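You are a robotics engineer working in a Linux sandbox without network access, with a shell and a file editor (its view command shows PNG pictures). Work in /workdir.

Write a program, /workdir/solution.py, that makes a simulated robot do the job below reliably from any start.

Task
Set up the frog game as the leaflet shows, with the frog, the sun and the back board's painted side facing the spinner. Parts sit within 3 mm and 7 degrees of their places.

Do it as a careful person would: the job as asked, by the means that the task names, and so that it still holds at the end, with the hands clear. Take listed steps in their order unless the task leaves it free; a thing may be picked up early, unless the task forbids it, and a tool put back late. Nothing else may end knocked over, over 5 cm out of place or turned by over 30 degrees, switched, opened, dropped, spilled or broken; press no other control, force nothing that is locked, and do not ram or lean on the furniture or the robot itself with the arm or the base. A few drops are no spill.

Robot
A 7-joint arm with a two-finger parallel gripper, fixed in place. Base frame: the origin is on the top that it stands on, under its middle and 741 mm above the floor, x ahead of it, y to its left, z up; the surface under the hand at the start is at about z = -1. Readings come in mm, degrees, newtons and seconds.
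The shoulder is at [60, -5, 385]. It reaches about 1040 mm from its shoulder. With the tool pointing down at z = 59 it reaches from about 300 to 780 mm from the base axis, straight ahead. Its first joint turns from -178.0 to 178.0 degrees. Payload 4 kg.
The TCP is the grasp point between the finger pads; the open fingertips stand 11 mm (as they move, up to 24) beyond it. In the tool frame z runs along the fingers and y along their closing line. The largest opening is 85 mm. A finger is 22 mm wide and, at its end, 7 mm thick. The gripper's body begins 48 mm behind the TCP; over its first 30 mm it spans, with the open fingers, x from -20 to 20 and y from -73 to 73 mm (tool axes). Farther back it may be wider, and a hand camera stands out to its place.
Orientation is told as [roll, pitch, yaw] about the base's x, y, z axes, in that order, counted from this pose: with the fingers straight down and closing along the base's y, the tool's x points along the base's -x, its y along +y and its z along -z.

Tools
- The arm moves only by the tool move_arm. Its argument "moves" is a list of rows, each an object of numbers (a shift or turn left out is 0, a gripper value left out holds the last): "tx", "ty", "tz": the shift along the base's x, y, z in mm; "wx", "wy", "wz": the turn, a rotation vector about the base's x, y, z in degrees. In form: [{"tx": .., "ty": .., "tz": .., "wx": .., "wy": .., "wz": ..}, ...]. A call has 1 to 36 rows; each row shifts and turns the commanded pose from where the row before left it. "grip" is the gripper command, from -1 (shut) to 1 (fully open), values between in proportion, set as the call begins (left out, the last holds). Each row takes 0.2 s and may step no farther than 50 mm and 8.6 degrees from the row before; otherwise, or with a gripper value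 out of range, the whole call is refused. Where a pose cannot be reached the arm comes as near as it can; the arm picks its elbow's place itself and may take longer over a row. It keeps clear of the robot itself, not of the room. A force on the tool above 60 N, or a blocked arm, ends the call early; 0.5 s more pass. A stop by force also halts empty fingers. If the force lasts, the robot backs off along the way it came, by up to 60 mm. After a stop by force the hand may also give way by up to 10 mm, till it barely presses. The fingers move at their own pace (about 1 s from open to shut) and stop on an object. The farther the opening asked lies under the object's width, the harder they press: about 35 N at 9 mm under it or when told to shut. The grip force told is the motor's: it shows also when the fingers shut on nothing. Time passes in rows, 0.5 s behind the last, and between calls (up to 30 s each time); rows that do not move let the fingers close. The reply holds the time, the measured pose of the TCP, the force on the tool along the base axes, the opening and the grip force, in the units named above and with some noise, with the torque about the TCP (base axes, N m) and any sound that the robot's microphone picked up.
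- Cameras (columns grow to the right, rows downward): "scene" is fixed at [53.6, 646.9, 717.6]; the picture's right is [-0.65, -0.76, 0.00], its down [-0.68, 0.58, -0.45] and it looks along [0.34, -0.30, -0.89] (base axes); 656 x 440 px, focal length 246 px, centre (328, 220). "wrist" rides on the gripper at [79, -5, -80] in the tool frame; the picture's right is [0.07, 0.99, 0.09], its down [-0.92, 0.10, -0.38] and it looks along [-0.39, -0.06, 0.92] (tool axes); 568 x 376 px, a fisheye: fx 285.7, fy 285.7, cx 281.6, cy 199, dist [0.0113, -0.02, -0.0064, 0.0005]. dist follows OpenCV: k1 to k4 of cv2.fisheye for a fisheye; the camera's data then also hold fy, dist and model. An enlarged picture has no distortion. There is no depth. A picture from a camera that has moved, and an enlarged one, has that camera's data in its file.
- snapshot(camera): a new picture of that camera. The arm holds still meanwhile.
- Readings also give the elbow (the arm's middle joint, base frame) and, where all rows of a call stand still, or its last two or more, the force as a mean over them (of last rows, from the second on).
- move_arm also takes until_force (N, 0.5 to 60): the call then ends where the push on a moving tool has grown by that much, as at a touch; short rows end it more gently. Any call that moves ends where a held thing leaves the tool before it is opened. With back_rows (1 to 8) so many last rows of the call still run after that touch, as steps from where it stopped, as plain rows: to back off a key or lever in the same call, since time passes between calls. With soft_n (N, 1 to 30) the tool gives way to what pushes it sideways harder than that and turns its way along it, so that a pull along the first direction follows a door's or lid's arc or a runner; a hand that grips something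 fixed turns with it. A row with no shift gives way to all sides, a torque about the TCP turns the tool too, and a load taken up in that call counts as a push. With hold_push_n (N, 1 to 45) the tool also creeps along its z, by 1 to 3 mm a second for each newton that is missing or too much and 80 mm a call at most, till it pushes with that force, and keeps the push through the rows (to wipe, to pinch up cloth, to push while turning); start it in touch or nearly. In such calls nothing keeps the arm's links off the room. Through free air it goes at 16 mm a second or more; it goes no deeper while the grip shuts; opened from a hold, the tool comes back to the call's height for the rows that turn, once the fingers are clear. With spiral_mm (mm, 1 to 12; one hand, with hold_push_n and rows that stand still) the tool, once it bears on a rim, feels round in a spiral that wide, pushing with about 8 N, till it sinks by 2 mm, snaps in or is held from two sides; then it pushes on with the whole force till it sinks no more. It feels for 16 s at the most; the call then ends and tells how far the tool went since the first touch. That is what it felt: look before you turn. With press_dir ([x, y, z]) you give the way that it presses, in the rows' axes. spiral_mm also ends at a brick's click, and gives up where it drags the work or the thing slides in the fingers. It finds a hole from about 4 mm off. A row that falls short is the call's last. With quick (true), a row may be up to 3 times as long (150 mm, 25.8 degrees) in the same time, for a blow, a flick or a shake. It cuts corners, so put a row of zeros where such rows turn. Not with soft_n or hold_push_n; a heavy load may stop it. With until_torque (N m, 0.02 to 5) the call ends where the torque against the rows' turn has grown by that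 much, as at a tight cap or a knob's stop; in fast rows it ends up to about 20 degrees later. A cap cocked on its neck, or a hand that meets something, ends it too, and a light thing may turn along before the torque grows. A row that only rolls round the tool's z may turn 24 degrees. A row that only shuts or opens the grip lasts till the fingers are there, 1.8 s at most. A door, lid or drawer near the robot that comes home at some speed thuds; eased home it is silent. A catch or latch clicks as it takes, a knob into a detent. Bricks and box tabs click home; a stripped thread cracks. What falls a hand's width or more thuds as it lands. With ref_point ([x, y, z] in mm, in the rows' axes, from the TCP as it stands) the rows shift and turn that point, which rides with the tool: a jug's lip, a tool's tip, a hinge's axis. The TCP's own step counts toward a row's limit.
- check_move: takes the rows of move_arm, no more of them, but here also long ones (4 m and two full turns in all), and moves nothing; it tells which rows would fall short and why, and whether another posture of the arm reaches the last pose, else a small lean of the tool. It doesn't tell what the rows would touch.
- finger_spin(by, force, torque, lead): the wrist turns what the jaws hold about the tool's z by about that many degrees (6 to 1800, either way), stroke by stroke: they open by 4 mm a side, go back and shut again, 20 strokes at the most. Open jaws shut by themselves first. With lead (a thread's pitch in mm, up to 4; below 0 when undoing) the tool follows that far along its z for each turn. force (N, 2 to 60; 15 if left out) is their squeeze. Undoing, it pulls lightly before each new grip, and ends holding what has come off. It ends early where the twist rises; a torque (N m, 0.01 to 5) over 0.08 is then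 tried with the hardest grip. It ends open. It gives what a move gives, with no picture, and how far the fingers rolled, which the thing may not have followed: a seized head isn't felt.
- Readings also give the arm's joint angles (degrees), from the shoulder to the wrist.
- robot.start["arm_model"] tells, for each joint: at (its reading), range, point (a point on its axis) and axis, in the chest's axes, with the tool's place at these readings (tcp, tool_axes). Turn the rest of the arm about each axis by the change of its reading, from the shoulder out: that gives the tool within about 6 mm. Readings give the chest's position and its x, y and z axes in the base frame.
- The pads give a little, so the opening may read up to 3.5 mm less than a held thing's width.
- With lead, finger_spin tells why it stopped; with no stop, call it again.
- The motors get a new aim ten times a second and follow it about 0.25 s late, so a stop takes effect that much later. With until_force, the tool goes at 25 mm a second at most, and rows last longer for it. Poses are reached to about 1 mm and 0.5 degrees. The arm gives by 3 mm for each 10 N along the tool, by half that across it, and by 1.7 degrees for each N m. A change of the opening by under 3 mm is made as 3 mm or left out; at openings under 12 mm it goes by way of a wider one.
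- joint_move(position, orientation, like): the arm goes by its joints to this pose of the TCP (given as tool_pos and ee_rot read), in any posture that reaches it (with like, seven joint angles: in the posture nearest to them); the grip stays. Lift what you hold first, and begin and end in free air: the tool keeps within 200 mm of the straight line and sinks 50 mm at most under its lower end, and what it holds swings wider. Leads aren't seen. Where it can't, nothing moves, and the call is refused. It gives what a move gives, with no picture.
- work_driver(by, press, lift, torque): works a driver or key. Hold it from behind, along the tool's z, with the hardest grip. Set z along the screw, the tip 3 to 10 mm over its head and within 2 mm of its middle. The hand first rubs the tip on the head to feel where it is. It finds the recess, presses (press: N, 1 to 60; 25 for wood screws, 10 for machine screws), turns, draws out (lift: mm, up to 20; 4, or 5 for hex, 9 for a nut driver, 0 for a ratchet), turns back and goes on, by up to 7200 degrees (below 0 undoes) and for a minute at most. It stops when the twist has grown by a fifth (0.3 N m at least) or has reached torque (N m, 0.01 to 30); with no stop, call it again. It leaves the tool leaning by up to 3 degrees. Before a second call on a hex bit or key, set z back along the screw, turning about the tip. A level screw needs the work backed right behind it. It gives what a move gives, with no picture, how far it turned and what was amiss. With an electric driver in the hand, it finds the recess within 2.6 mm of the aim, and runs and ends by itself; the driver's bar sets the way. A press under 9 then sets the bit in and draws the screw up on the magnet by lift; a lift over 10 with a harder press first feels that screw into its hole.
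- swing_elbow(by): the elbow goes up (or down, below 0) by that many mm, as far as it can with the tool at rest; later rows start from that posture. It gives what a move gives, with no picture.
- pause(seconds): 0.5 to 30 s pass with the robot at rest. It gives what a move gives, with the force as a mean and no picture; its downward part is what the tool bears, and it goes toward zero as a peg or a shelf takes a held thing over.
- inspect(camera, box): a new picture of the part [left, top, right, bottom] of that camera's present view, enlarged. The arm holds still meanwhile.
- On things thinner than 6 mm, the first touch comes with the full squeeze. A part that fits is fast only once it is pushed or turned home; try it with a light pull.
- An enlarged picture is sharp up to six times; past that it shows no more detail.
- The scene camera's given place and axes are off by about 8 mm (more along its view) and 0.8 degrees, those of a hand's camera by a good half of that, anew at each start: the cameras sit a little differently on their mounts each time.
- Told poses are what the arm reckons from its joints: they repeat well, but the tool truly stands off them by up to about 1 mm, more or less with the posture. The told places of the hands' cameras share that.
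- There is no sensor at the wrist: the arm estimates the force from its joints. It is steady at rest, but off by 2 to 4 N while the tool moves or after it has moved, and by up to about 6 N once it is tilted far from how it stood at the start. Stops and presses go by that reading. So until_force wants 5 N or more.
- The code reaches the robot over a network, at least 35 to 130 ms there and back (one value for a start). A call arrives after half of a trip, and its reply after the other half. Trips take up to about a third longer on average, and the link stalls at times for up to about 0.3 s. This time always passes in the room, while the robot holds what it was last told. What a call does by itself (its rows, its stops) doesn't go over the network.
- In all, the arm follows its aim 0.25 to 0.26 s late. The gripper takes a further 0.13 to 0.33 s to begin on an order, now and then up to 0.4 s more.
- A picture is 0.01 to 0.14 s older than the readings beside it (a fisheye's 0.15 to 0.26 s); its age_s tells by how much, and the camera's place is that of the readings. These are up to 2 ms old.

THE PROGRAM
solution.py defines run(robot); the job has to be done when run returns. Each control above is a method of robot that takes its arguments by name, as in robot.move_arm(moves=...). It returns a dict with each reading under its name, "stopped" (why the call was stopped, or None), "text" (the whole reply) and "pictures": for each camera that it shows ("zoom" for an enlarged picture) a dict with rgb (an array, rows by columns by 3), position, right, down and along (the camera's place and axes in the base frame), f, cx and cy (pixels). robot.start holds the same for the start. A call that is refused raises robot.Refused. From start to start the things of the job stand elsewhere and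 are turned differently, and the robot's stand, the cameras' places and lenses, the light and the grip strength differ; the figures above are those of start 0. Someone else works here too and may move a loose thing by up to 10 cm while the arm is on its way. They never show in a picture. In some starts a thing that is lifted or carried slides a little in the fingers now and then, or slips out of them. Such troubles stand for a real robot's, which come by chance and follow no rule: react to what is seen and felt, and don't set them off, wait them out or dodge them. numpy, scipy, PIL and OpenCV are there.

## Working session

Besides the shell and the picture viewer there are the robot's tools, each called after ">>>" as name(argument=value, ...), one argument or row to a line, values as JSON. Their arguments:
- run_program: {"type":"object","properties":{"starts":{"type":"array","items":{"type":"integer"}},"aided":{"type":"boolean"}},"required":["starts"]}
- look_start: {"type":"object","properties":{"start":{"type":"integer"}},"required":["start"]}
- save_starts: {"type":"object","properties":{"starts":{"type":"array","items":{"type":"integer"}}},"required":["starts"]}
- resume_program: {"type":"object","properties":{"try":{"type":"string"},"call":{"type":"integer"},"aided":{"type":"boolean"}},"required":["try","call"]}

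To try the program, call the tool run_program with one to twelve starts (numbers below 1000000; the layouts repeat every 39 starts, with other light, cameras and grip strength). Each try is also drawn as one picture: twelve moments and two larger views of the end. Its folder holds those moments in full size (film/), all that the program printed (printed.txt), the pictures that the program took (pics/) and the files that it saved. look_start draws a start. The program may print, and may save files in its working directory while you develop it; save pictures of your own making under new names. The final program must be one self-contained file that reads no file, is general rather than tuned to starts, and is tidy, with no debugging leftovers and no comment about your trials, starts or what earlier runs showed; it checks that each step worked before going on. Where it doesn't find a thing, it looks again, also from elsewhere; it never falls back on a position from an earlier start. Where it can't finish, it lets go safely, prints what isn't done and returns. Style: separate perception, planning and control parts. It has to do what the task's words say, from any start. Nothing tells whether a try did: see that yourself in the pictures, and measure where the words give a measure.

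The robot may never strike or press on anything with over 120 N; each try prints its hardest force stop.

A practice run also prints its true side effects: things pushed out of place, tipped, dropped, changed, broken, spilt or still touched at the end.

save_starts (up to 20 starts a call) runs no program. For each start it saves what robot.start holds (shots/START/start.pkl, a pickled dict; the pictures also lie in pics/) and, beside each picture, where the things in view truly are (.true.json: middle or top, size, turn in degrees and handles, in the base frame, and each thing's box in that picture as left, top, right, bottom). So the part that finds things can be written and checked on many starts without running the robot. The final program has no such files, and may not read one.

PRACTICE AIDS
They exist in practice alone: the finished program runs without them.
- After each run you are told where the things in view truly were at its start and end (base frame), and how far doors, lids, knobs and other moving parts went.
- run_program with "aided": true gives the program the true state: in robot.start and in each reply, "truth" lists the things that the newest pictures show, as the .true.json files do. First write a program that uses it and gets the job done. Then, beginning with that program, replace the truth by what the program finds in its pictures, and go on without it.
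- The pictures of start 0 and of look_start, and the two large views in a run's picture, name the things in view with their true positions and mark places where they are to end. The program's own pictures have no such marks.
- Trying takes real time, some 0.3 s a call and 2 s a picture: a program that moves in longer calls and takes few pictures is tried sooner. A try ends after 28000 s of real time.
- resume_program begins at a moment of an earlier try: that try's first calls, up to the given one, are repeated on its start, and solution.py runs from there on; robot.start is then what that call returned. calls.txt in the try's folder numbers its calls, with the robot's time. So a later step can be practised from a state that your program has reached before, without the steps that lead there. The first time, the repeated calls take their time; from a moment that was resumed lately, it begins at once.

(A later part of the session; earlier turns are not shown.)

```bash
cd /workdir && cat src/60_arm.py src/65_scout.py src/70_job.py
```

```text
# ======================================================================================
# Control: the arm
# ======================================================================================

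def row_between(start, end):
    step = np.r_[end[:3, 3] - start[:3, 3], rotvec(end @ inverse(start))]
    return dict(zip(("tx", "ty", "tz", "wx", "wy", "wz"), map(float, step)))


def rows_through(poses, stride):
    """Rows along a chain of poses, at most stride mm each, that start and end gently."""
    lengths = [max(mm / stride, degrees / 8.0, 1e-6)
               for mm, degrees in map(difference, poses, poses[1:])]
    marks = np.r_[0, np.cumsum(lengths)]
    paces = np.ones(int(np.ceil(marks[-1])))
    if marks[-1] > 1 and stride > 8:
        paces = np.r_[0.25, 0.6, paces[1:], 0.6, 0.25]
    stops = [poses[0]]
    for mark in np.cumsum(paces) / paces.sum() * marks[-1]:
        i = min(np.searchsorted(marks, mark) - 1, len(lengths) - 1)
        whole = np.array(list(row_between(poses[i], poses[i + 1]).values()))
        stops.append(moved(poses[i], whole * (mark - marks[i]) / lengths[i]))
    return list(map(row_between, stops, stops[1:]))


STILL = {"tx": 0.0}


class Arm:
    """Moves the robot and keeps its latest readings."""

    def __init__(self, robot):
        self.robot = robot
        self.held = self.grasp = None
        self.settled = True
        self.read(robot.start)
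        self.camera = HandCamera(robot.start["pictures"]["wrist"], self.tool)

    def read(self, reply):
        turned = Rotation.from_euler("xyz", reply["ee_rot"], degrees=True).as_rotvec(degrees=True)
        self.tool = nudge(np.r_[reply["tool_pos"], turned]) @ FINGERS_DOWN
        self.gap = reply["finger_gap"]
        self.joints = np.array(reply["joint angles"])
        self.stopped = reply["stopped"]
        if self.held and ("left the tool" in (self.stopped or "") or self.gap < 1.0):
            self.held.last_seen = self.carried()[0].middle
            self.held = None
            raise StepFailed("it slipped out of the fingers")

    def hand(self):
        return hand_shape(round(self.gap)), self.tool

    def carried(self):
        """The held part as a thing at its present place, in a list that may be empty."""
        return [Thing(self.held.shape, self.tool @ self.grasp.hold)] if self.held else []

    def load(self):
        """The shapes that move with the tool, and their poses in its frame."""
        held = [(self.held.shape, self.grasp.hold)] if self.held else []
        return [(self.hand()[0], np.eye(4))] + held

    def send(self, rows, **options):
        self.settled = False
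        for first in range(0, len(rows), 36):
            self.read(self.robot.move_arm(moves=rows[first:first + 36], **options))
            if self.stopped:
                break

    def follow(self, poses, stride=40.0):
        """Goes through free air along the poses, and checks that the tool arrives."""
        self.send(rows_through([self.tool, *poses], stride))
        distance, angle = difference(self.tool, poses[-1])
        if self.stopped or distance > 8 or angle > 4:
            raise StepFailed(f"a move ended {distance:.0f} mm and {angle:.0f} degrees short"
                             f" ({self.stopped or 'out of reach'})")

    def can_follow(self, *legs):
        """Whether the arm can go along chains of poses, one after the other."""
        stops = [self.tool]
        for leg in legs:
            stops += leg[::-1 - len(leg) // 17][::-1]
        try:
            reply = self.robot.check_move(moves=list(map(row_between, stops, stops[1:])))
        except self.robot.Refused:
            return False
        return "would fall short" not in reply

    def feel(self, goal, force, stride=5.0):
        """Goes straight towards a pose till the tool meets a force; tells whether it met it."""
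        self.send(rows_through([self.tool, goal], stride), until_force=force)
        return self.stopped is not None

    def trim(self, goal):
        """Takes out what friction in the joints leaves of the way to a pose."""
        for _ in range(3):
            if np.hypot(*(goal - self.tool)[:2, 3]) < 0.35 and difference(self.tool, goal)[1] < 0.35:
                break
            self.send([row_between(self.tool, goal)])

    def unwind(self, goal):
        """Goes by the joints to a pose high in free air, in the elbow-up posture."""
        angles = Rotation.from_matrix((goal @ FINGERS_DOWN)[:3, :3]).as_euler("xyz", degrees=True)
        self.settled = False
        self.read(self.robot.joint_move(position=goal[:3, 3].tolist(), orientation=angles.tolist(),
                                        like=posture(goal).tolist()))

    def open(self, gap):
        self.held = None
        if abs(gap - self.gap) > 1:
            self.send([STILL], grip=float(np.clip(2 * gap / OPEN - 1, -1, 1)))

    def shut(self):
        self.send([STILL], grip=-1.0)

    def picture(self, points):
        """An enlarged picture that takes in the points, once the arm is at rest."""
        if not self.settled:
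            self.read(self.robot.pause(seconds=0.5))
            self.settled = True
        frame = self.camera.frame(apply(inverse(self.tool), points))
        return View(self.robot.inspect(camera="wrist", box=frame)["pictures"]["zoom"],
                    self.camera, self.gap)


# ======================================================================================
# Control: looking around
# ======================================================================================

# Views of the deck that tell the camera's mounting: spin, bearing and slant of sight, distance.
CALIBRATION_VIEWS = [(-130, 0, 0, 400), (-65, 90, 25, 250), (0, 0, 20, 420),
                     (0, 180, 28, 260), (65, -90, 25, 380), (130, 0, 0, 240)]
SURE, LIKELY = 0.72, 0.62


def ball(centre, radius):
    return ellipsoid(centre, (radius,) * 3)


class Scout:
    """Takes the hand camera to where it sees things, and keeps the scene up to date."""

    def __init__(self, arm, scene):
        self.arm, self.scene = arm, scene

    def look_from(self, tools, points):
        """A picture of the points from the first of the tool poses that the arm can get to."""
        arm, things = self.arm, self.scene.things()
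        for tool in tools:
            way = route(arm.tool, tool, arm.load(), things)
            if arm.can_follow(way):
                arm.follow(way)
                if abs(arm.joints[2]) > 25 and not arm.held and clearance(*arm.hand(), things, 70) >= 70:
                    arm.unwind(tool)
                return arm.picture(points)
        raise StepFailed("the arm cannot get to a place to look from")

    def look_at(self, target, radius, distance, sight, **options):
        tools = (viewpoint(self.arm.tool, self.arm.camera.mount, target, radius, distance * farther,
                           unit(sight - steeper * UP), self.scene.things(), **options)
                 for farther, steeper in ((1.0, 0), (1.0, 1), (1.25, 4)))
        return self.look_from(tools, ball(target, radius))

    def explore(self):
        """Finds the deck, the camera's mounting, the leaflet, the trays and the parts."""
        arm, scene = self.arm, self.scene
        arm.open(OPEN)
        arm.send(rows_through([arm.tool, raised(arm.tool, max(1.0, 420 - arm.tool[2, 3]))], 40))
        for bearing in (25, -10, 60, 25, -60, 110):
            arm.unwind(from_polar([500, bearing, 480, 0, 0, 0]))
            if self.measure_deck(arm.picture(ball(arm.tool[:3, 3] * [0.9, 0.9, 0], 400))):
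                break
        else:
            raise StepFailed("the deck is nowhere to be seen")
        self.find_leaflet()
        sweeps = {side: self.sweep(apply(scene.ground, [side * 265, -15, 30])) for side in (1, -1)}
        arm.camera.wood = wood_colour(sweeps[1] + sweeps[-1])
        for side, views in sweeps.items():
            guess = scene.ground @ shift(side * 260 * scene.scale)
            self.take_stock(views, guess[:3, 3])
            scene.trays[side].pose = spot_outline(views, TRAY_TOP * scene.scale, guess, scene.blockers())

    def measure_deck(self, overview):
        """Looks at the deck from all round, if an overview shows it; tells whether that worked."""
        scene, camera = self.scene, self.arm.camera
        sighting = sight_deck(overview, self.arm.tool[:3, 3] * [1, 1, 0] + UP * 50, 600)
        if sighting is None:
            return False
        scene.unseen.pose = sighting.pose
        middle = sighting.pose[:3, 3]
        sightings = []
        for spin, side, slant, distance in CALIBRATION_VIEWS:
            view = self.look_at(middle, 150, distance, slanted(heading(middle - SHOULDER) + side, slant),
                                spin=spin, slack=False)
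            sightings.append(sight_deck(view, middle, 320))
        sightings = [sighting for sighting in sightings if sighting]
        if len(sightings) < len(CALIBRATION_VIEWS) - 1:
            return False
        error, pose, scale, fit = calibrate(sightings)
        if fit.support > 0.92:
            camera.error = error
            scene.furnish(pose, scale)
        return fit.support > 0.92

    def find_leaflet(self):
        scene = self.scene
        views = [self.look_at(apply(scene.ground, [25, 200, 120]), 330, 480,
                              slanted(heading(scene.ground[:3, 1]) + side, 35), spin=0) for side in (20, -20)]
        scene.leaflet.pose = spot_outline(views, LEAFLET_FACE, scene.ground @ shift(25, 150), [scene.deck])
        scene.unseen.pose = None

    def find_deck(self):
        """Brings the deck's pose up to date, from where the hand is if that will do."""
        arm, scene = self.arm, self.scene
        for side in (None, 0, 120, 240):
            guess = scene.deck.pose
            if side is None:
                view = arm.picture(apply(guess, RIMS * scene.scale * 1.08))
            else:
                view = self.look_at(guess[:3, 3], 270, 380, slanted(side, side / 16))
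                guess = spot_deck(view, guess[:3, 3], 360, [scene.scale])[0]
            blockers = scene.blockers(scene.deck) + arm.carried()
            pose, fit = fit_deck([view], guess, scene.scale, blockers)
            if fit.support > 0.75 and fit.coverage > 0.25:
                scene.move_deck(pose)
                return
        raise StepFailed("the deck is no longer to be seen")

    def sweep(self, middle):
        """Three views of the area around a point."""
        outward = heading(middle - SHOULDER)
        return [self.look_at(middle, 185, 350, slanted(outward + side, slant), spin=0)
                for side, slant in ((70, 26), (0, 0), (-70, 26))]

    def take_stock(self, views, middle, wanted=None):
        """Forgets the parts that have left an area, and finds the unknown ones in it.

        Only the wanted part is sought lying as well as standing.
        """
        scene = self.scene
        for part in scene.parts:
            if part.pose is not None and part not in scene.filled.values():
                fit = fit_part(part, views, part.pose, scene.blockers(part), 1.0, (2, 1))[1]
                if fit.coverage > 1.2 and fit.support < 0.45:
                    part.lose()
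        floor = np.r_[middle[:2], scene.ground[2, 3]]
        for part, upright in [(part, True) for part in scene.parts] + [(wanted, False)]:
            if part is None or part.pose is not None:
                continue
            blockers = scene.blockers()
            spots = paint_spots(views, part.kind.paint, min(part.shape.radius, 60),
                                floor - [230, 230, -6], floor + [230, 230, 160], blockers)
            for spot in spots:
                quality, pose = locate(part, views, spot, blockers, upright)
                if quality > LIKELY and clearance(part.shape, pose, [b for b in blockers if not b.bulky]) > -2.5:
                    part.pose = pose
                    break

    def study(self, part, views=()):
        """Looks at a part from several sides to tell its exact pose; loses it if it is gone."""
        arm, scene, views = self.arm, self.scene, list(views)
        blockers = scene.blockers(part)
        while len(views) < 5:
            tools = fresh_viewpoint(arm.tool, arm.camera.mount, part, views, scene.things())
            views.append(self.look_from(tools, part.surroundings))
            if len(views) < 2:
                continue
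            quality, pose = relocate(part, views, blockers)
            if quality < 0.3 or (quality < 0.5 and len(views) > 2):
                break
            votes = front_votes(part, views, pose, blockers) if part.kind.marks else 1.0
            if quality > (SURE if len(views) < 4 else LIKELY) and abs(votes) > 0.35:
                part.pose = pose if votes > 0 else pose @ turn(z=180)
                return
        part.lose()

    def find(self, part, views=()):
        """Makes sure of a part's pose; looks near its last place, then all round, if it is gone."""
        scene = self.scene
        if part.pose is not None:
            self.study(part, views)
        if part.pose is not None:
            return
        self.find_deck()
        areas = [apply(scene.ground, [x, y, 30]) for x in (-400, -200, 0, 200, 400) for y in (-250, -60, 90)]
        areas = [area for area in areas if 170 < np.hypot(*(area - SHOULDER)[:2]) < 950]
        start = scene.deck.middle if part.last_seen is None else np.r_[part.last_seen[:2], areas[0][2]]
        for area in [start] + sorted(areas, key=lambda area: np.linalg.norm(area - start)):
            self.take_stock(self.sweep(area), area, part)
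            if part.pose is not None:
                self.study(part)
            if part.pose is not None:
                return
        raise PartLost(f"the {part.kind.name} is nowhere to be seen")


# ======================================================================================
# Control: handling the parts
# ======================================================================================

class Fitter:
    """Picks parts up and puts them in their seats."""

    def __init__(self, arm, scene, scout):
        self.arm, self.scene, self.scout = arm, scene, scout
        self.failed_grasps = []
        self.seen_hold = None

    def carry_way(self, start, part, grasp, goal):
        """The way from a tool pose to above a goal of the held part, clear of all loose things."""
        scene = self.scene
        floor = cruising_height((start @ grasp.hold)[:3, 3], goal[:3, 3], scene.loose_things(part))
        ends = [raised(tool, max(0.0, floor - apply(tool @ grasp.hold, part.shape.corners)[:, 2].min()))
                for tool in (start, grasp.tool(goal))]
        ends = [from_polar(to_polar(tool)) for tool in ends]
        load = [(hand_shape(round(grasp.width)), np.eye(4)), (part.shape, grasp.hold)]
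        return ends[:1] + route(*ends, load, scene.things(part))

    def choose(self, part, plans):
        """The first plan that the arm itself finds it can follow."""
        arm = self.arm
        for plan in itertools.islice(plans, 25):
            tool = plan.grasp.tool(part.pose)
            way = route(arm.tool, tool @ shift(z=-STANDOFF), [(hand_shape(plan.opening), np.eye(4))],
                        self.scene.things())
            if arm.can_follow(way, [tool], self.carry_way(tool, part, plan.grasp, plan.goal),
                              [plan.grasp.tool(plan.goal)]):
                return plan
        return None

    def pick(self, part, plan):
        """Takes a part and lifts it out of its socket."""
        arm, scene, grasp = self.arm, self.scene, plan.grasp
        tool = grasp.tool(part.pose)
        standoff = tool @ shift(z=-STANDOFF)
        arm.open(plan.opening)
        arm.follow(route(arm.tool, standoff, arm.load(), scene.things()))
        pose, fit = fit_part(part, [arm.picture(part.surroundings)], part.pose, scene.blockers(part), 1.0)
        if fit.coverage > 0.2 and (fit.support < 0.4 or difference(pose, part.pose)[0] > 5):
            raise StepFailed("it has moved")
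        self.failed_grasps.append(grasp)
        if arm.feel(tool, 10):
            if difference(arm.tool, tool)[0] > 3.5:
                arm.follow([standoff])
                raise StepFailed("the hand met something on its way in")
            arm.follow([arm.tool @ shift(z=fingertip(plan.opening) - fingertip(grasp.width) - 1)])
        else:
            arm.trim(tool)
        before = arm.tool
        arm.shut()
        if not -4.5 < arm.gap - grasp.width < 6:
            arm.open(plan.opening)
            arm.follow([standoff])
            raise StepFailed("the fingers did not close on it")
        arm.held, arm.grasp = part, squared(grasp, inverse(before) @ part.pose, scene.scale)
        part.lose()
        self.seen_hold = None
        self.check_hold()
        if arm.feel(raised(arm.tool, 20), 30):
            raise StepFailed("it does not come free")

    def check_hold(self):
        """Follows how the part sits in the fingers: by its change since it was last seen there."""
        arm = self.arm
        part, grasp = arm.held, arm.grasp
        view = arm.picture(apply(arm.tool @ grasp.hold, part.shape.corners) + box(both(7), both(7), both(7))[:, None])
        seen, support = fit_held(part, view, grasp.hold if self.seen_hold is None else self.seen_hold,
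                                 grasp.point, grasp.grip.rounded)
        if support > 0.45:
            if grasp.grip.rounded:
                grasp.hold = seen
            elif self.seen_hold is not None:
                grasp.hold = seen @ inverse(self.seen_hold) @ grasp.hold
            self.seen_hold = seen

    def carry(self, goal):
        arm = self.arm
        arm.follow(self.carry_way(arm.tool, arm.held, arm.grasp, goal), 30)

    def lower(self, goal, force):
        """Lowers the held part to a pose till it meets a force; tells how far above it that is."""
        arm = self.arm
        self.check_hold()
        home = arm.grasp.tool(goal)
        above = raised(home, PEG * self.scene.scale + 5)
        arm.follow([raised(home, arm.tool[2, 3] - home[2, 3]), above], 20)
        arm.trim(above)
        arm.feel(raised(home, -5), force, 3)
        return arm.tool[2, 3] - home[2, 3]

    def insert(self, place):
        """Carries the held part to a pose in the deck's frame and presses it home."""
        arm, scene = self.arm, self.scene
        for _ in range(5):
            expected = scene.deck.pose @ place
            self.carry(expected)
            self.scout.find_deck()
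            goal = scene.deck.pose @ place
            if np.hypot(*(arm.grasp.tool(goal) - arm.tool)[:2, 3]) < 25:
                if self.lower(goal, 14) < 2.5:
                    return
                arm.follow([raised(arm.tool, 15)], 8)
        raise StepFailed("it does not go into its seat")

    def release(self):
        """Lets go of the part and draws back; gives a view of it."""
        arm, part = self.arm, self.arm.held
        pose = arm.tool @ arm.grasp.hold
        cost, opening = access(part, pose, arm.grasp, self.scene.things())
        arm.open(opening if cost < np.inf else arm.gap + 7)
        part.pose = pose
        arm.follow([arm.tool @ shift(z=-STANDOFF)], 15)
        return arm.picture(part.surroundings)

    def put_down(self):
        """Lowers the held part till it rests on something, and lets go."""
        arm = self.arm
        arm.feel(raised(arm.tool, self.scene.ground[2, 3] - arm.tool[2, 3]), 8)
        return self.release()

    def advance(self, part, seat):
        """Brings a part to its seat, or first to where it can be taken better; gives a view of it."""
        scene = self.scene
        goals, things = scene.seat_poses(seat), scene.things(part)
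        plan = self.choose(part, transfers(part, [part.pose], goals, things, self.failed_grasps))
        if plan:
            self.pick(part, plan)
            self.insert(inverse(scene.deck.pose) @ plan.goal)
            return self.release()
        plan = self.choose(part, detours(part, goals, scene.free_spots(), things, self.failed_grasps))
        if plan:
            self.pick(part, plan)
            self.carry(plan.goal)
            self.lower(plan.goal, 7)
            return self.release()
        raise PartLost(f"the hand cannot take the {part.kind.name} as it lies")


# ======================================================================================
# The job
# ======================================================================================

class Job:
    """Fills the seats in the leaflet's order, each checked by sight before the next."""

    def __init__(self, robot):
        self.arm, self.scene = Arm(robot), Scene()
        self.scout = Scout(self.arm, self.scene)
        self.fitter = Fitter(self.arm, self.scene, self.scout)

    def part_for(self, seat):
        """The nearest free part of the seat's kind."""
        scene = self.scene
        free = [part for part in scene.parts if part.kind is seat.kind and part not in scene.filled.values()]
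        return min(free, key=lambda part: np.inf if part.pose is None else scene.miss(part, seat)[0])

    def fill(self, seat):
        part, views = self.part_for(seat), []
        self.fitter.failed_grasps.clear()
        for _ in range(10):
            try:
                if self.arm.held:
                    views = [self.fitter.put_down()]
                self.scout.find(part, views)
                if self.scene.sits(part, seat):
                    self.scene.filled[seat] = part
                    return
                views = [self.fitter.advance(part, seat)]
            except PartLost:
                raise
            except StepFailed as trouble:
                print(f"{seat.name}: {trouble}; trying again")
                views = []
        raise StepFailed(f"the {seat.name} does not come to sit in its place")

    def work(self):
        self.scout.explore()
        for seat in SEATS:
            self.fill(seat)

    def withdraw(self):
        """Lets go of anything held and takes the hand clear."""
        if self.arm.held:
            self.fitter.put_down()
        polar = to_polar(self.arm.tool)
        polar[2] = max(polar[2], 300)
        self.arm.send(rows_through([self.arm.tool, from_polar(polar)], 30))


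def run(robot):
    job = Job(robot)
    for stage in (job.work, job.withdraw):
        try:
            stage()
        except (StepFailed, robot.Refused) as trouble:
            print(f"Stopped: {trouble}.")
    missing = [seat.name for seat in SEATS if seat not in job.scene.filled]
    print(f"Not done: {', '.join(missing)}." if missing else "The frog game is set up.")
```

```bash
cd /workdir && cat build.sh dev/ed.py dev/hooks.py dev/off.py dev/held.py dev/t9.py; ls runs | tail -20
```

```text
#!/bin/sh
# ./build.sh -> logging build; ./build.sh clean -> final build
cd /workdir; if [ "$1" = clean ]; then cat src/*.py > solution.py; else cat src/*.py dev/hooks.py $1 > solution.py; fi; python3 -c "import solution" && wc -l solution.py; rm -rf log.txt __pycache__
def sub(p,*pairs):
    import glob
    p=glob.glob('/workdir/src/'+p+'*')[0] if p[:2].isdigit() else p
    s=open(p).read()
    for a,b in pairs:
        assert a in s,(p,a); s=s.replace(a,b)
    open(p,'w').write(s)
def cut(p,start,end,new):
    import glob
    p=glob.glob('/workdir/src/'+p+'*')[0] if p[:2].isdigit() else p
    s=open(p).read(); a=s.index(start); b=s.index(end,a+1) if end else len(s)
    open(p,'w').write(s[:a]+new+s[b:])

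# ---- development hooks ----
import pickle, time as _time
LOG=open('log.txt','w'); RECS=[]; TRUTH={}; TAG=['']
np.set_printoptions(suppress=True,precision=2,linewidth=200)
def log(*a): print(*a,file=LOG,flush=True)
class Spy:
    def __init__(s,r): s._r=r; s.start=r.start; s.Refused=r.Refused; s.n=0; s.t=0; s.truth=r.start.get('truth')
    def __getattr__(s,name):
        def call(**kw):
            s.n+=1
            try: L=getattr(s._r,name)(**kw)
            except s._r.Refused as e: log(f'  #{s.n} REFUSED',name,e); raise
            if L.get('truth'): s.truth=L['truth']
            k={a:(len(b) if a=='moves' else b) for a,b in kw.items() if a not in('position','orientation','like')}
            if 'tool_pos' in L:
                s.t=L['time']
                ex=[l[:110] for l in L['text'].split('\n') if l.split(':')[0] not in('time','tool_pos','ee_rot','ft_force','torque','finger_gap','grasp_force','joint angles','elbow','chest position','chest axes','mean force',"joints allow a turn about the tool's z of")]
                log(f'  #{s.n}',L['time'],name[:5],k,L['tool_pos'],L['ee_rot'],'F',L['ft_force'],'gap',L['finger_gap'],L['grasp_force'],'J',np.round(L['joint angles']).astype(int),ex or '')
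            elif name=='check_move' and 'would fall short' in L: log(f'  #{s.n} check',L['text'][:300])
            return L
        return call
_picture=Arm.picture
def picture(self,points):
    v=_picture(self,points); v.n=self.robot.n
    RECS.append(dict(n=v.n,tag=TAG[0],focal=v.focal,centre=v.centre,tool=v.tool,gap=self.gap,truth=self.robot.truth))
    log(f'  #{v.n} picture {TAG[0]} f={v.focal:.0f}')
    return v
Arm.picture=picture
KN={'spinner post':'post','brass frog':'frog','painted back board':'back board','sun face':'sun'}
def six(P): return np.r_[P[:3,3],rotvec(P)].round(1)
def near_truth(rb,part,P):
    c=apply(P,(part.shape.corners.min(0)+part.shape.corners.max(0))/2); T=[t for t in (rb.truth or []) if KN.get(t['name'],t['name'])==part.kind.name]
    s=f'{part.kind.name} c={c.round(1)} yaw={heading(P[:3,0]):.1f} tilt={tilt_of(P):.1f}'
    if T: t=min(T,key=lambda t:np.linalg.norm(c-t['centre'])); s+=f" | err {(c-t['centre']).round(1)} yaw {t['yaw']} tilt {t['tilt']}"
    return s
RB=[None]; TRUTH['calls']=[]
def wrapm(cls,name,post=None,tag=None):
    f=getattr(cls,name)
    def g(self,*a,**k):
        old=TAG[0]; TAG[0]=name+(' '+tag(self,*a) if tag else ''); log(f'> {TAG[0]} #{RB[0].n} t={RB[0].t}')
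        try: r=f(self,*a,**k)
        except StepFailed as e: log(f'! {name} failed #{RB[0].n}: {e}'); raise
        finally: TAG[0]=old
        if post: log('=',name,post(self,r,*a))
        return r
    setattr(cls,name,g)
def wrapf(name,post):
    f=globals()[name]
    def g(*a,**k):
        t=_time.process_time(); r=f(*a,**k); log('=',name,f'{_time.process_time()-t:.1f}s',post(r,*a)); return r
    globals()[name]=g
def dump(sc): return dict(scale=sc.scale,deck=sc.deck.pose,leaflet=sc.leaflet.pose,trays={k:t.pose for k,t in sc.trays.items()},parts=[p.pose for p in sc.parts],filled={s.name:sc.parts.index(p) for s,p in sc.filled.items()})
def keep(kind,**k): TRUTH['calls'].append(dict(kind=kind,n=RB[0].n,scene=dump(JOB[0].scene),**k)); TRUTH['wood']=JOB[0].arm.camera.wood; return ''
JOB=[None]; _ji=Job.__init__
def ji(s,r): _ji(s,r); JOB[0]=s
Job.__init__=ji
wrapf('calibrate',lambda r,*a:f'{six(r[0])} deck {six(r[1])} s={r[2]:.4f} sup={r[3].support:.3f} n={len(a[0])} '+str([(t['centre'],t['size'][0]/260) for t in RB[0].truth or [] if 'deck' in t['name']]))
wrapf('fit_deck',lambda r,*a:f'{r[1].values.round(1)} sup={r[1].support:.2f} cov={r[1].coverage:.2f}')
wrapf('relocate',lambda r,p,V,b:keep('relocate',part=JOB[0].scene.parts.index(p),views=[v.n for v in V],pose=r[1],q=r[0])+f'q={r[0]:.2f} '+near_truth(RB[0],p,r[1]))
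wrapf('locate',lambda r,p,V,spot,b,up:f'{p.kind.name} {spot.round()} up={up} q={r[0]:.2f}')
wrapf('front_votes',lambda r,*a:round(r,2))
wrapf('fit_held',lambda r,p,v,h,pt,rd:keep('held',part=JOB[0].scene.parts.index(p),views=[v.n],guess=h,point=pt,rounded=rd,pose=r[0])+f'{p.kind.name} {six(shift(*-pt)@r[0]@inverse(h)@shift(*pt))} sup={r[1]:.2f}')
wrapm(Scout,'measure_deck'); wrapm(Scout,'find_leaflet'); wrapm(Scout,'find_deck'); wrapm(Scout,'sweep')
wrapm(Scout,'take_stock',lambda s,r,V,m,*a:keep('stock',views=[v.n for v in V],middle=m)+str([p.kind.name for p in s.scene.parts if p.pose is None]))
wrapm(Scout,'study',tag=lambda s,p,*a:p.kind.name)
wrapm(Fitter,'choose',lambda s,r,p,*a:keep('choose',part=s.scene.parts.index(p))+(f'cost {r.cost:.1f} {r.grasp.grip.point} {r.grasp.grip.axis} gcost {r.grasp.cost} open {r.opening} pick {to_polar(r.grasp.tool(p.pose)).round()} put {to_polar(r.grasp.tool(r.goal)).round()}' if r else 'NONE'))
wrapm(Fitter,'pick',lambda s,r,*a:f'gap {s.arm.gap} width {s.arm.grasp.width:.1f}'); wrapm(Fitter,'check_hold')
wrapm(Fitter,'insert',lambda s,r,pl:six(inverse(s.scene.deck.pose@pl)@s.arm.tool@s.arm.grasp.hold)); wrapm(Fitter,'lower',lambda s,r,*a:round(r,1)); wrapm(Fitter,'release'); wrapm(Fitter,'put_down')
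wrapm(Job,'fill',lambda s,r,seat:f'{seat.name} miss {np.round(s.scene.miss(s.scene.filled[seat],seat),1)}',tag=lambda s,seat:seat.name)
_run=run
def run(robot):
    import traceback
    RB[0]=Spy(robot)
    try: _run(RB[0])
    except Exception: log(traceback.format_exc()); print('CRASH',traceback.format_exc()[-300:])
    pickle.dump(dict(recs=RECS,told=JOB[0].arm.camera.told,error=JOB[0].arm.camera.error,extra=TRUTH),open('recs.pkl','wb'))
    log('END',RB[0].t,'cpu',_time.process_time())
# offline loader: from off import *
import glob,pickle,json,os,sys,time
for _f in sorted(glob.glob('/workdir/src/*.py')): exec(compile(open(_f).read(),_f,'exec'))
np.set_printoptions(suppress=True,precision=2,linewidth=200)
def load(run):
    run=glob.glob(f'/workdir/runs/{int(run):03d}_*')[0] if str(run).isdigit() else run
    d=pickle.load(open(run+'/recs.pkl','rb')); cam=HandCamera.__new__(HandCamera); cam.told=d['told']; cam.error=d['error']; vs=[]
    fs=sorted(glob.glob(run+'/pics/*_zoom.png'),key=lambda f:int(os.path.basename(f).split('_')[0]))
    for r,f in zip(d['recs'],fs):
        p=json.load(open(f[:-3]+'json')); p['rgb']=cv2.imread(f)[...,::-1]
        v=View(p,cam,r['gap']); v.tag=r['tag']; v.n=r['n']; v.truth=r['truth']; v.gap=r['gap']; vs.append(v)
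    return vs,cam,d['extra']
def sheet(ims,cols,sc=1,out='/workdir/dev/v.png'):
    H=max(i.shape[0] for i in ims); W=max(i.shape[1] for i in ims); o=np.zeros(((len(ims)+cols-1)//cols*H,cols*W,3),np.uint8)
    for k,i in enumerate(ims): o[k//cols*H:k//cols*H+i.shape[0],k%cols*W:k%cols*W+i.shape[1]]=i
    cv2.imwrite(out,cv2.resize(o,None,fx=sc,fy=sc,interpolation=cv2.INTER_AREA))
def img(v,text=None):
    i=np.ascontiguousarray(v.rgb[...,::-1].astype('u1')); cv2.putText(i,text or f'{v.n} {v.tag}',(5,24),0,.8,(0,255,255),2); return i
def dots(i,px,c=(0,0,255),r=2):
    for u in np.nan_to_num(np.clip(px,-1e4,1e4)): cv2.circle(i,(int(u[0]*16),int(u[1]*16)),int(r*16),c,-1,cv2.LINE_AA,4)
    return i
SH={'spinner post':post_shape,'bridge':bridge_shape,'brass frog':frog_shape,'spinner':spinner_shape,'painted back board':back_board_shape,'sun face':sun_shape}
def true_pose(t,s):
    z={'spinner':t['centre'][2],'sun face':t['foot_top_z'][0]}.get(t['name'],t['foot_top_z'][0]+13*s)
    return shift(*t['centre'][:2],z)@turn(z=t['yaw'])
def cal_runs():
    for run,(e,D,s) in pickle.load(open('/workdir/dev/cal.pkl','rb')).items():
        vs,cam,ex=load(run); cam.error=e; cam.wood=wood_colour([v for v in vs if v.tag=='tray'])
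        seen={}
        for v in vs: seen.update({(t['name'],tuple(t['centre'])):t for t in v.truth})
        yield run,vs,D,s,list(seen.values())

from types import SimpleNamespace as NS
PAINT={'spinner post':'blue','bridge':'red','brass frog':'gold','spinner':'gold','painted back board':'brown','sun face':'gold'}
def overlay(v,part,P,count,i=None,blockers=(),r=1.3):
    i=img(v) if i is None else i; pose=inverse(v.pose)@P
    pts,n=outline(part.shape,v,pose,count); rays=apply(pose,pts); return dots(i,v.pixels(rays)[v.shows(rays,blockers)],(0,255,0),r)
KIND={'spinner post':POST,'bridge':BRIDGE,'brass frog':FROG,'spinner':SPINNER,'painted back board':BACK_BOARD,'sun face':SUN}
def mk(kind,s,pose=None): return Part(kind.make(s),pose,kind=kind)
def layout(n):
    o={}
    for f in glob.glob(f'/workdir/shots/{n}/**/*.true.json',recursive=True):
        d=json.load(open(f)); d=d if isinstance(d,list) else d.get('things',d)
        for t in d: o[(t['name'],tuple(t['centre']))]=t
    T=list(o.values()); by=lambda n:[t for t in T if t['name']==n]
    d=by('frog game deck')[0]; s=d['size'][0]/260; sc=Scene(); sc.furnish(shift(*d['centre'][:2],d['foot_top_z'][0]+55*s)@turn(z=d['yaw']),s); z=sc.ground[2,3]
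    for t in by('frog game leaflet'): sc.leaflet.pose=shift(*t['centre'][:2],z)@turn(z=t['yaw'])@shift(y=-97)
    for side,nm in((-1,'frog board'),(1,'spinner board')):
        for t in by(nm): sc.trays[side].pose=shift(*t['centre'][:2],z)@turn(z=t['yaw'])
    for t in T:
        if t['name'] in KIND:
            p=[p for p in sc.parts if p.kind is KIND[t['name']] and p.pose is None][0]; p.pose=true_pose(t,s)
            if t['foot_top_z'][0]>z+1: p.pose[2,3]=z+16*s+(13.6*s if p.kind is SPINNER else 0)
    return sc
def load2(run):
    vs,cam,ex=load('/workdir/runs/'+run); cam.wood=ex['wood']; return {v.n:v for v in vs},ex['calls']
def scene_of(c):
    d=c['scene']; sc=Scene(); sc.furnish(d['deck'],d['scale']); sc.leaflet.pose=d['leaflet']
    for k,t in d['trays'].items(): sc.trays[k].pose=t
    for p,P in zip(sc.parts,d['parts']): p.pose=P
    sc.filled={s:sc.parts[d['filled'][s.name]] for s in SEATS if s.name in d['filled']}
    return sc
def six(P): return np.r_[P[:3,3],rotvec(P)].round(1)
from off import *
ims=[]
for a in sys.argv[1:]:
    run,*ns=a.split(':'); V,C=load2(run); last={}
    for c in C:
        if c['kind']=='held' and (not ns or str(c['n']) in ns): last[c['n'] if ns else c['part']]=c
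    for c in last.values():
        v=V[c['views'][0]]; p=scene_of(c).parts[c['part']]; ims.append(overlay(v,p,v.tool@c['pose'],len(p.shape.pieces),r=1.1))
sheet(ims,4,.75)
from off import *
for n in (map(int,sys.argv[1:]) if sys.argv[1:] else range(39)):
    sc=layout(n); line=f'{n:2d}'; t=time.time()
    for seat in SEATS:
        free=[p for p in sc.parts if p.kind is seat.kind and p not in sc.filled.values()]
        p=min(free,key=lambda p:np.inf if p.pose is None else sc.miss(p,seat)[0])
        if p.pose is None: line+=' |  unseen   '
        else:
            pl=next(transfers(p,[p.pose],sc.seat_poses(seat),sc.things(p)),None)
            if pl is None: line+=' D'; pl=next(detours(p,sc.seat_poses(seat),sc.free_spots(),sc.things(p)),None)
            line+=' |   NONE    ' if pl is None else f' |{pl.cost:4.1f} g{p.kind.grips.index(pl.grasp.grip)} {180-tilt_of(pl.grasp.tool(p.pose)):2.0f}'+('t' if pl.opening<pl.grasp.width+10 else ' ')
        p.pose=sc.seat_poses(seat)[0]; sc.filled[seat]=p
    print(line,f'{time.time()-t:.0f}s',flush=True)
002_start1
004_start0
005_start0
006_start0
007_start3
008_start8
009_start8
010_start47
011_start4
012_start0
012_start11
012_start12
012_start2
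012_start21
012_start26
012_start30
013_start0
013_start11
013_start4
```

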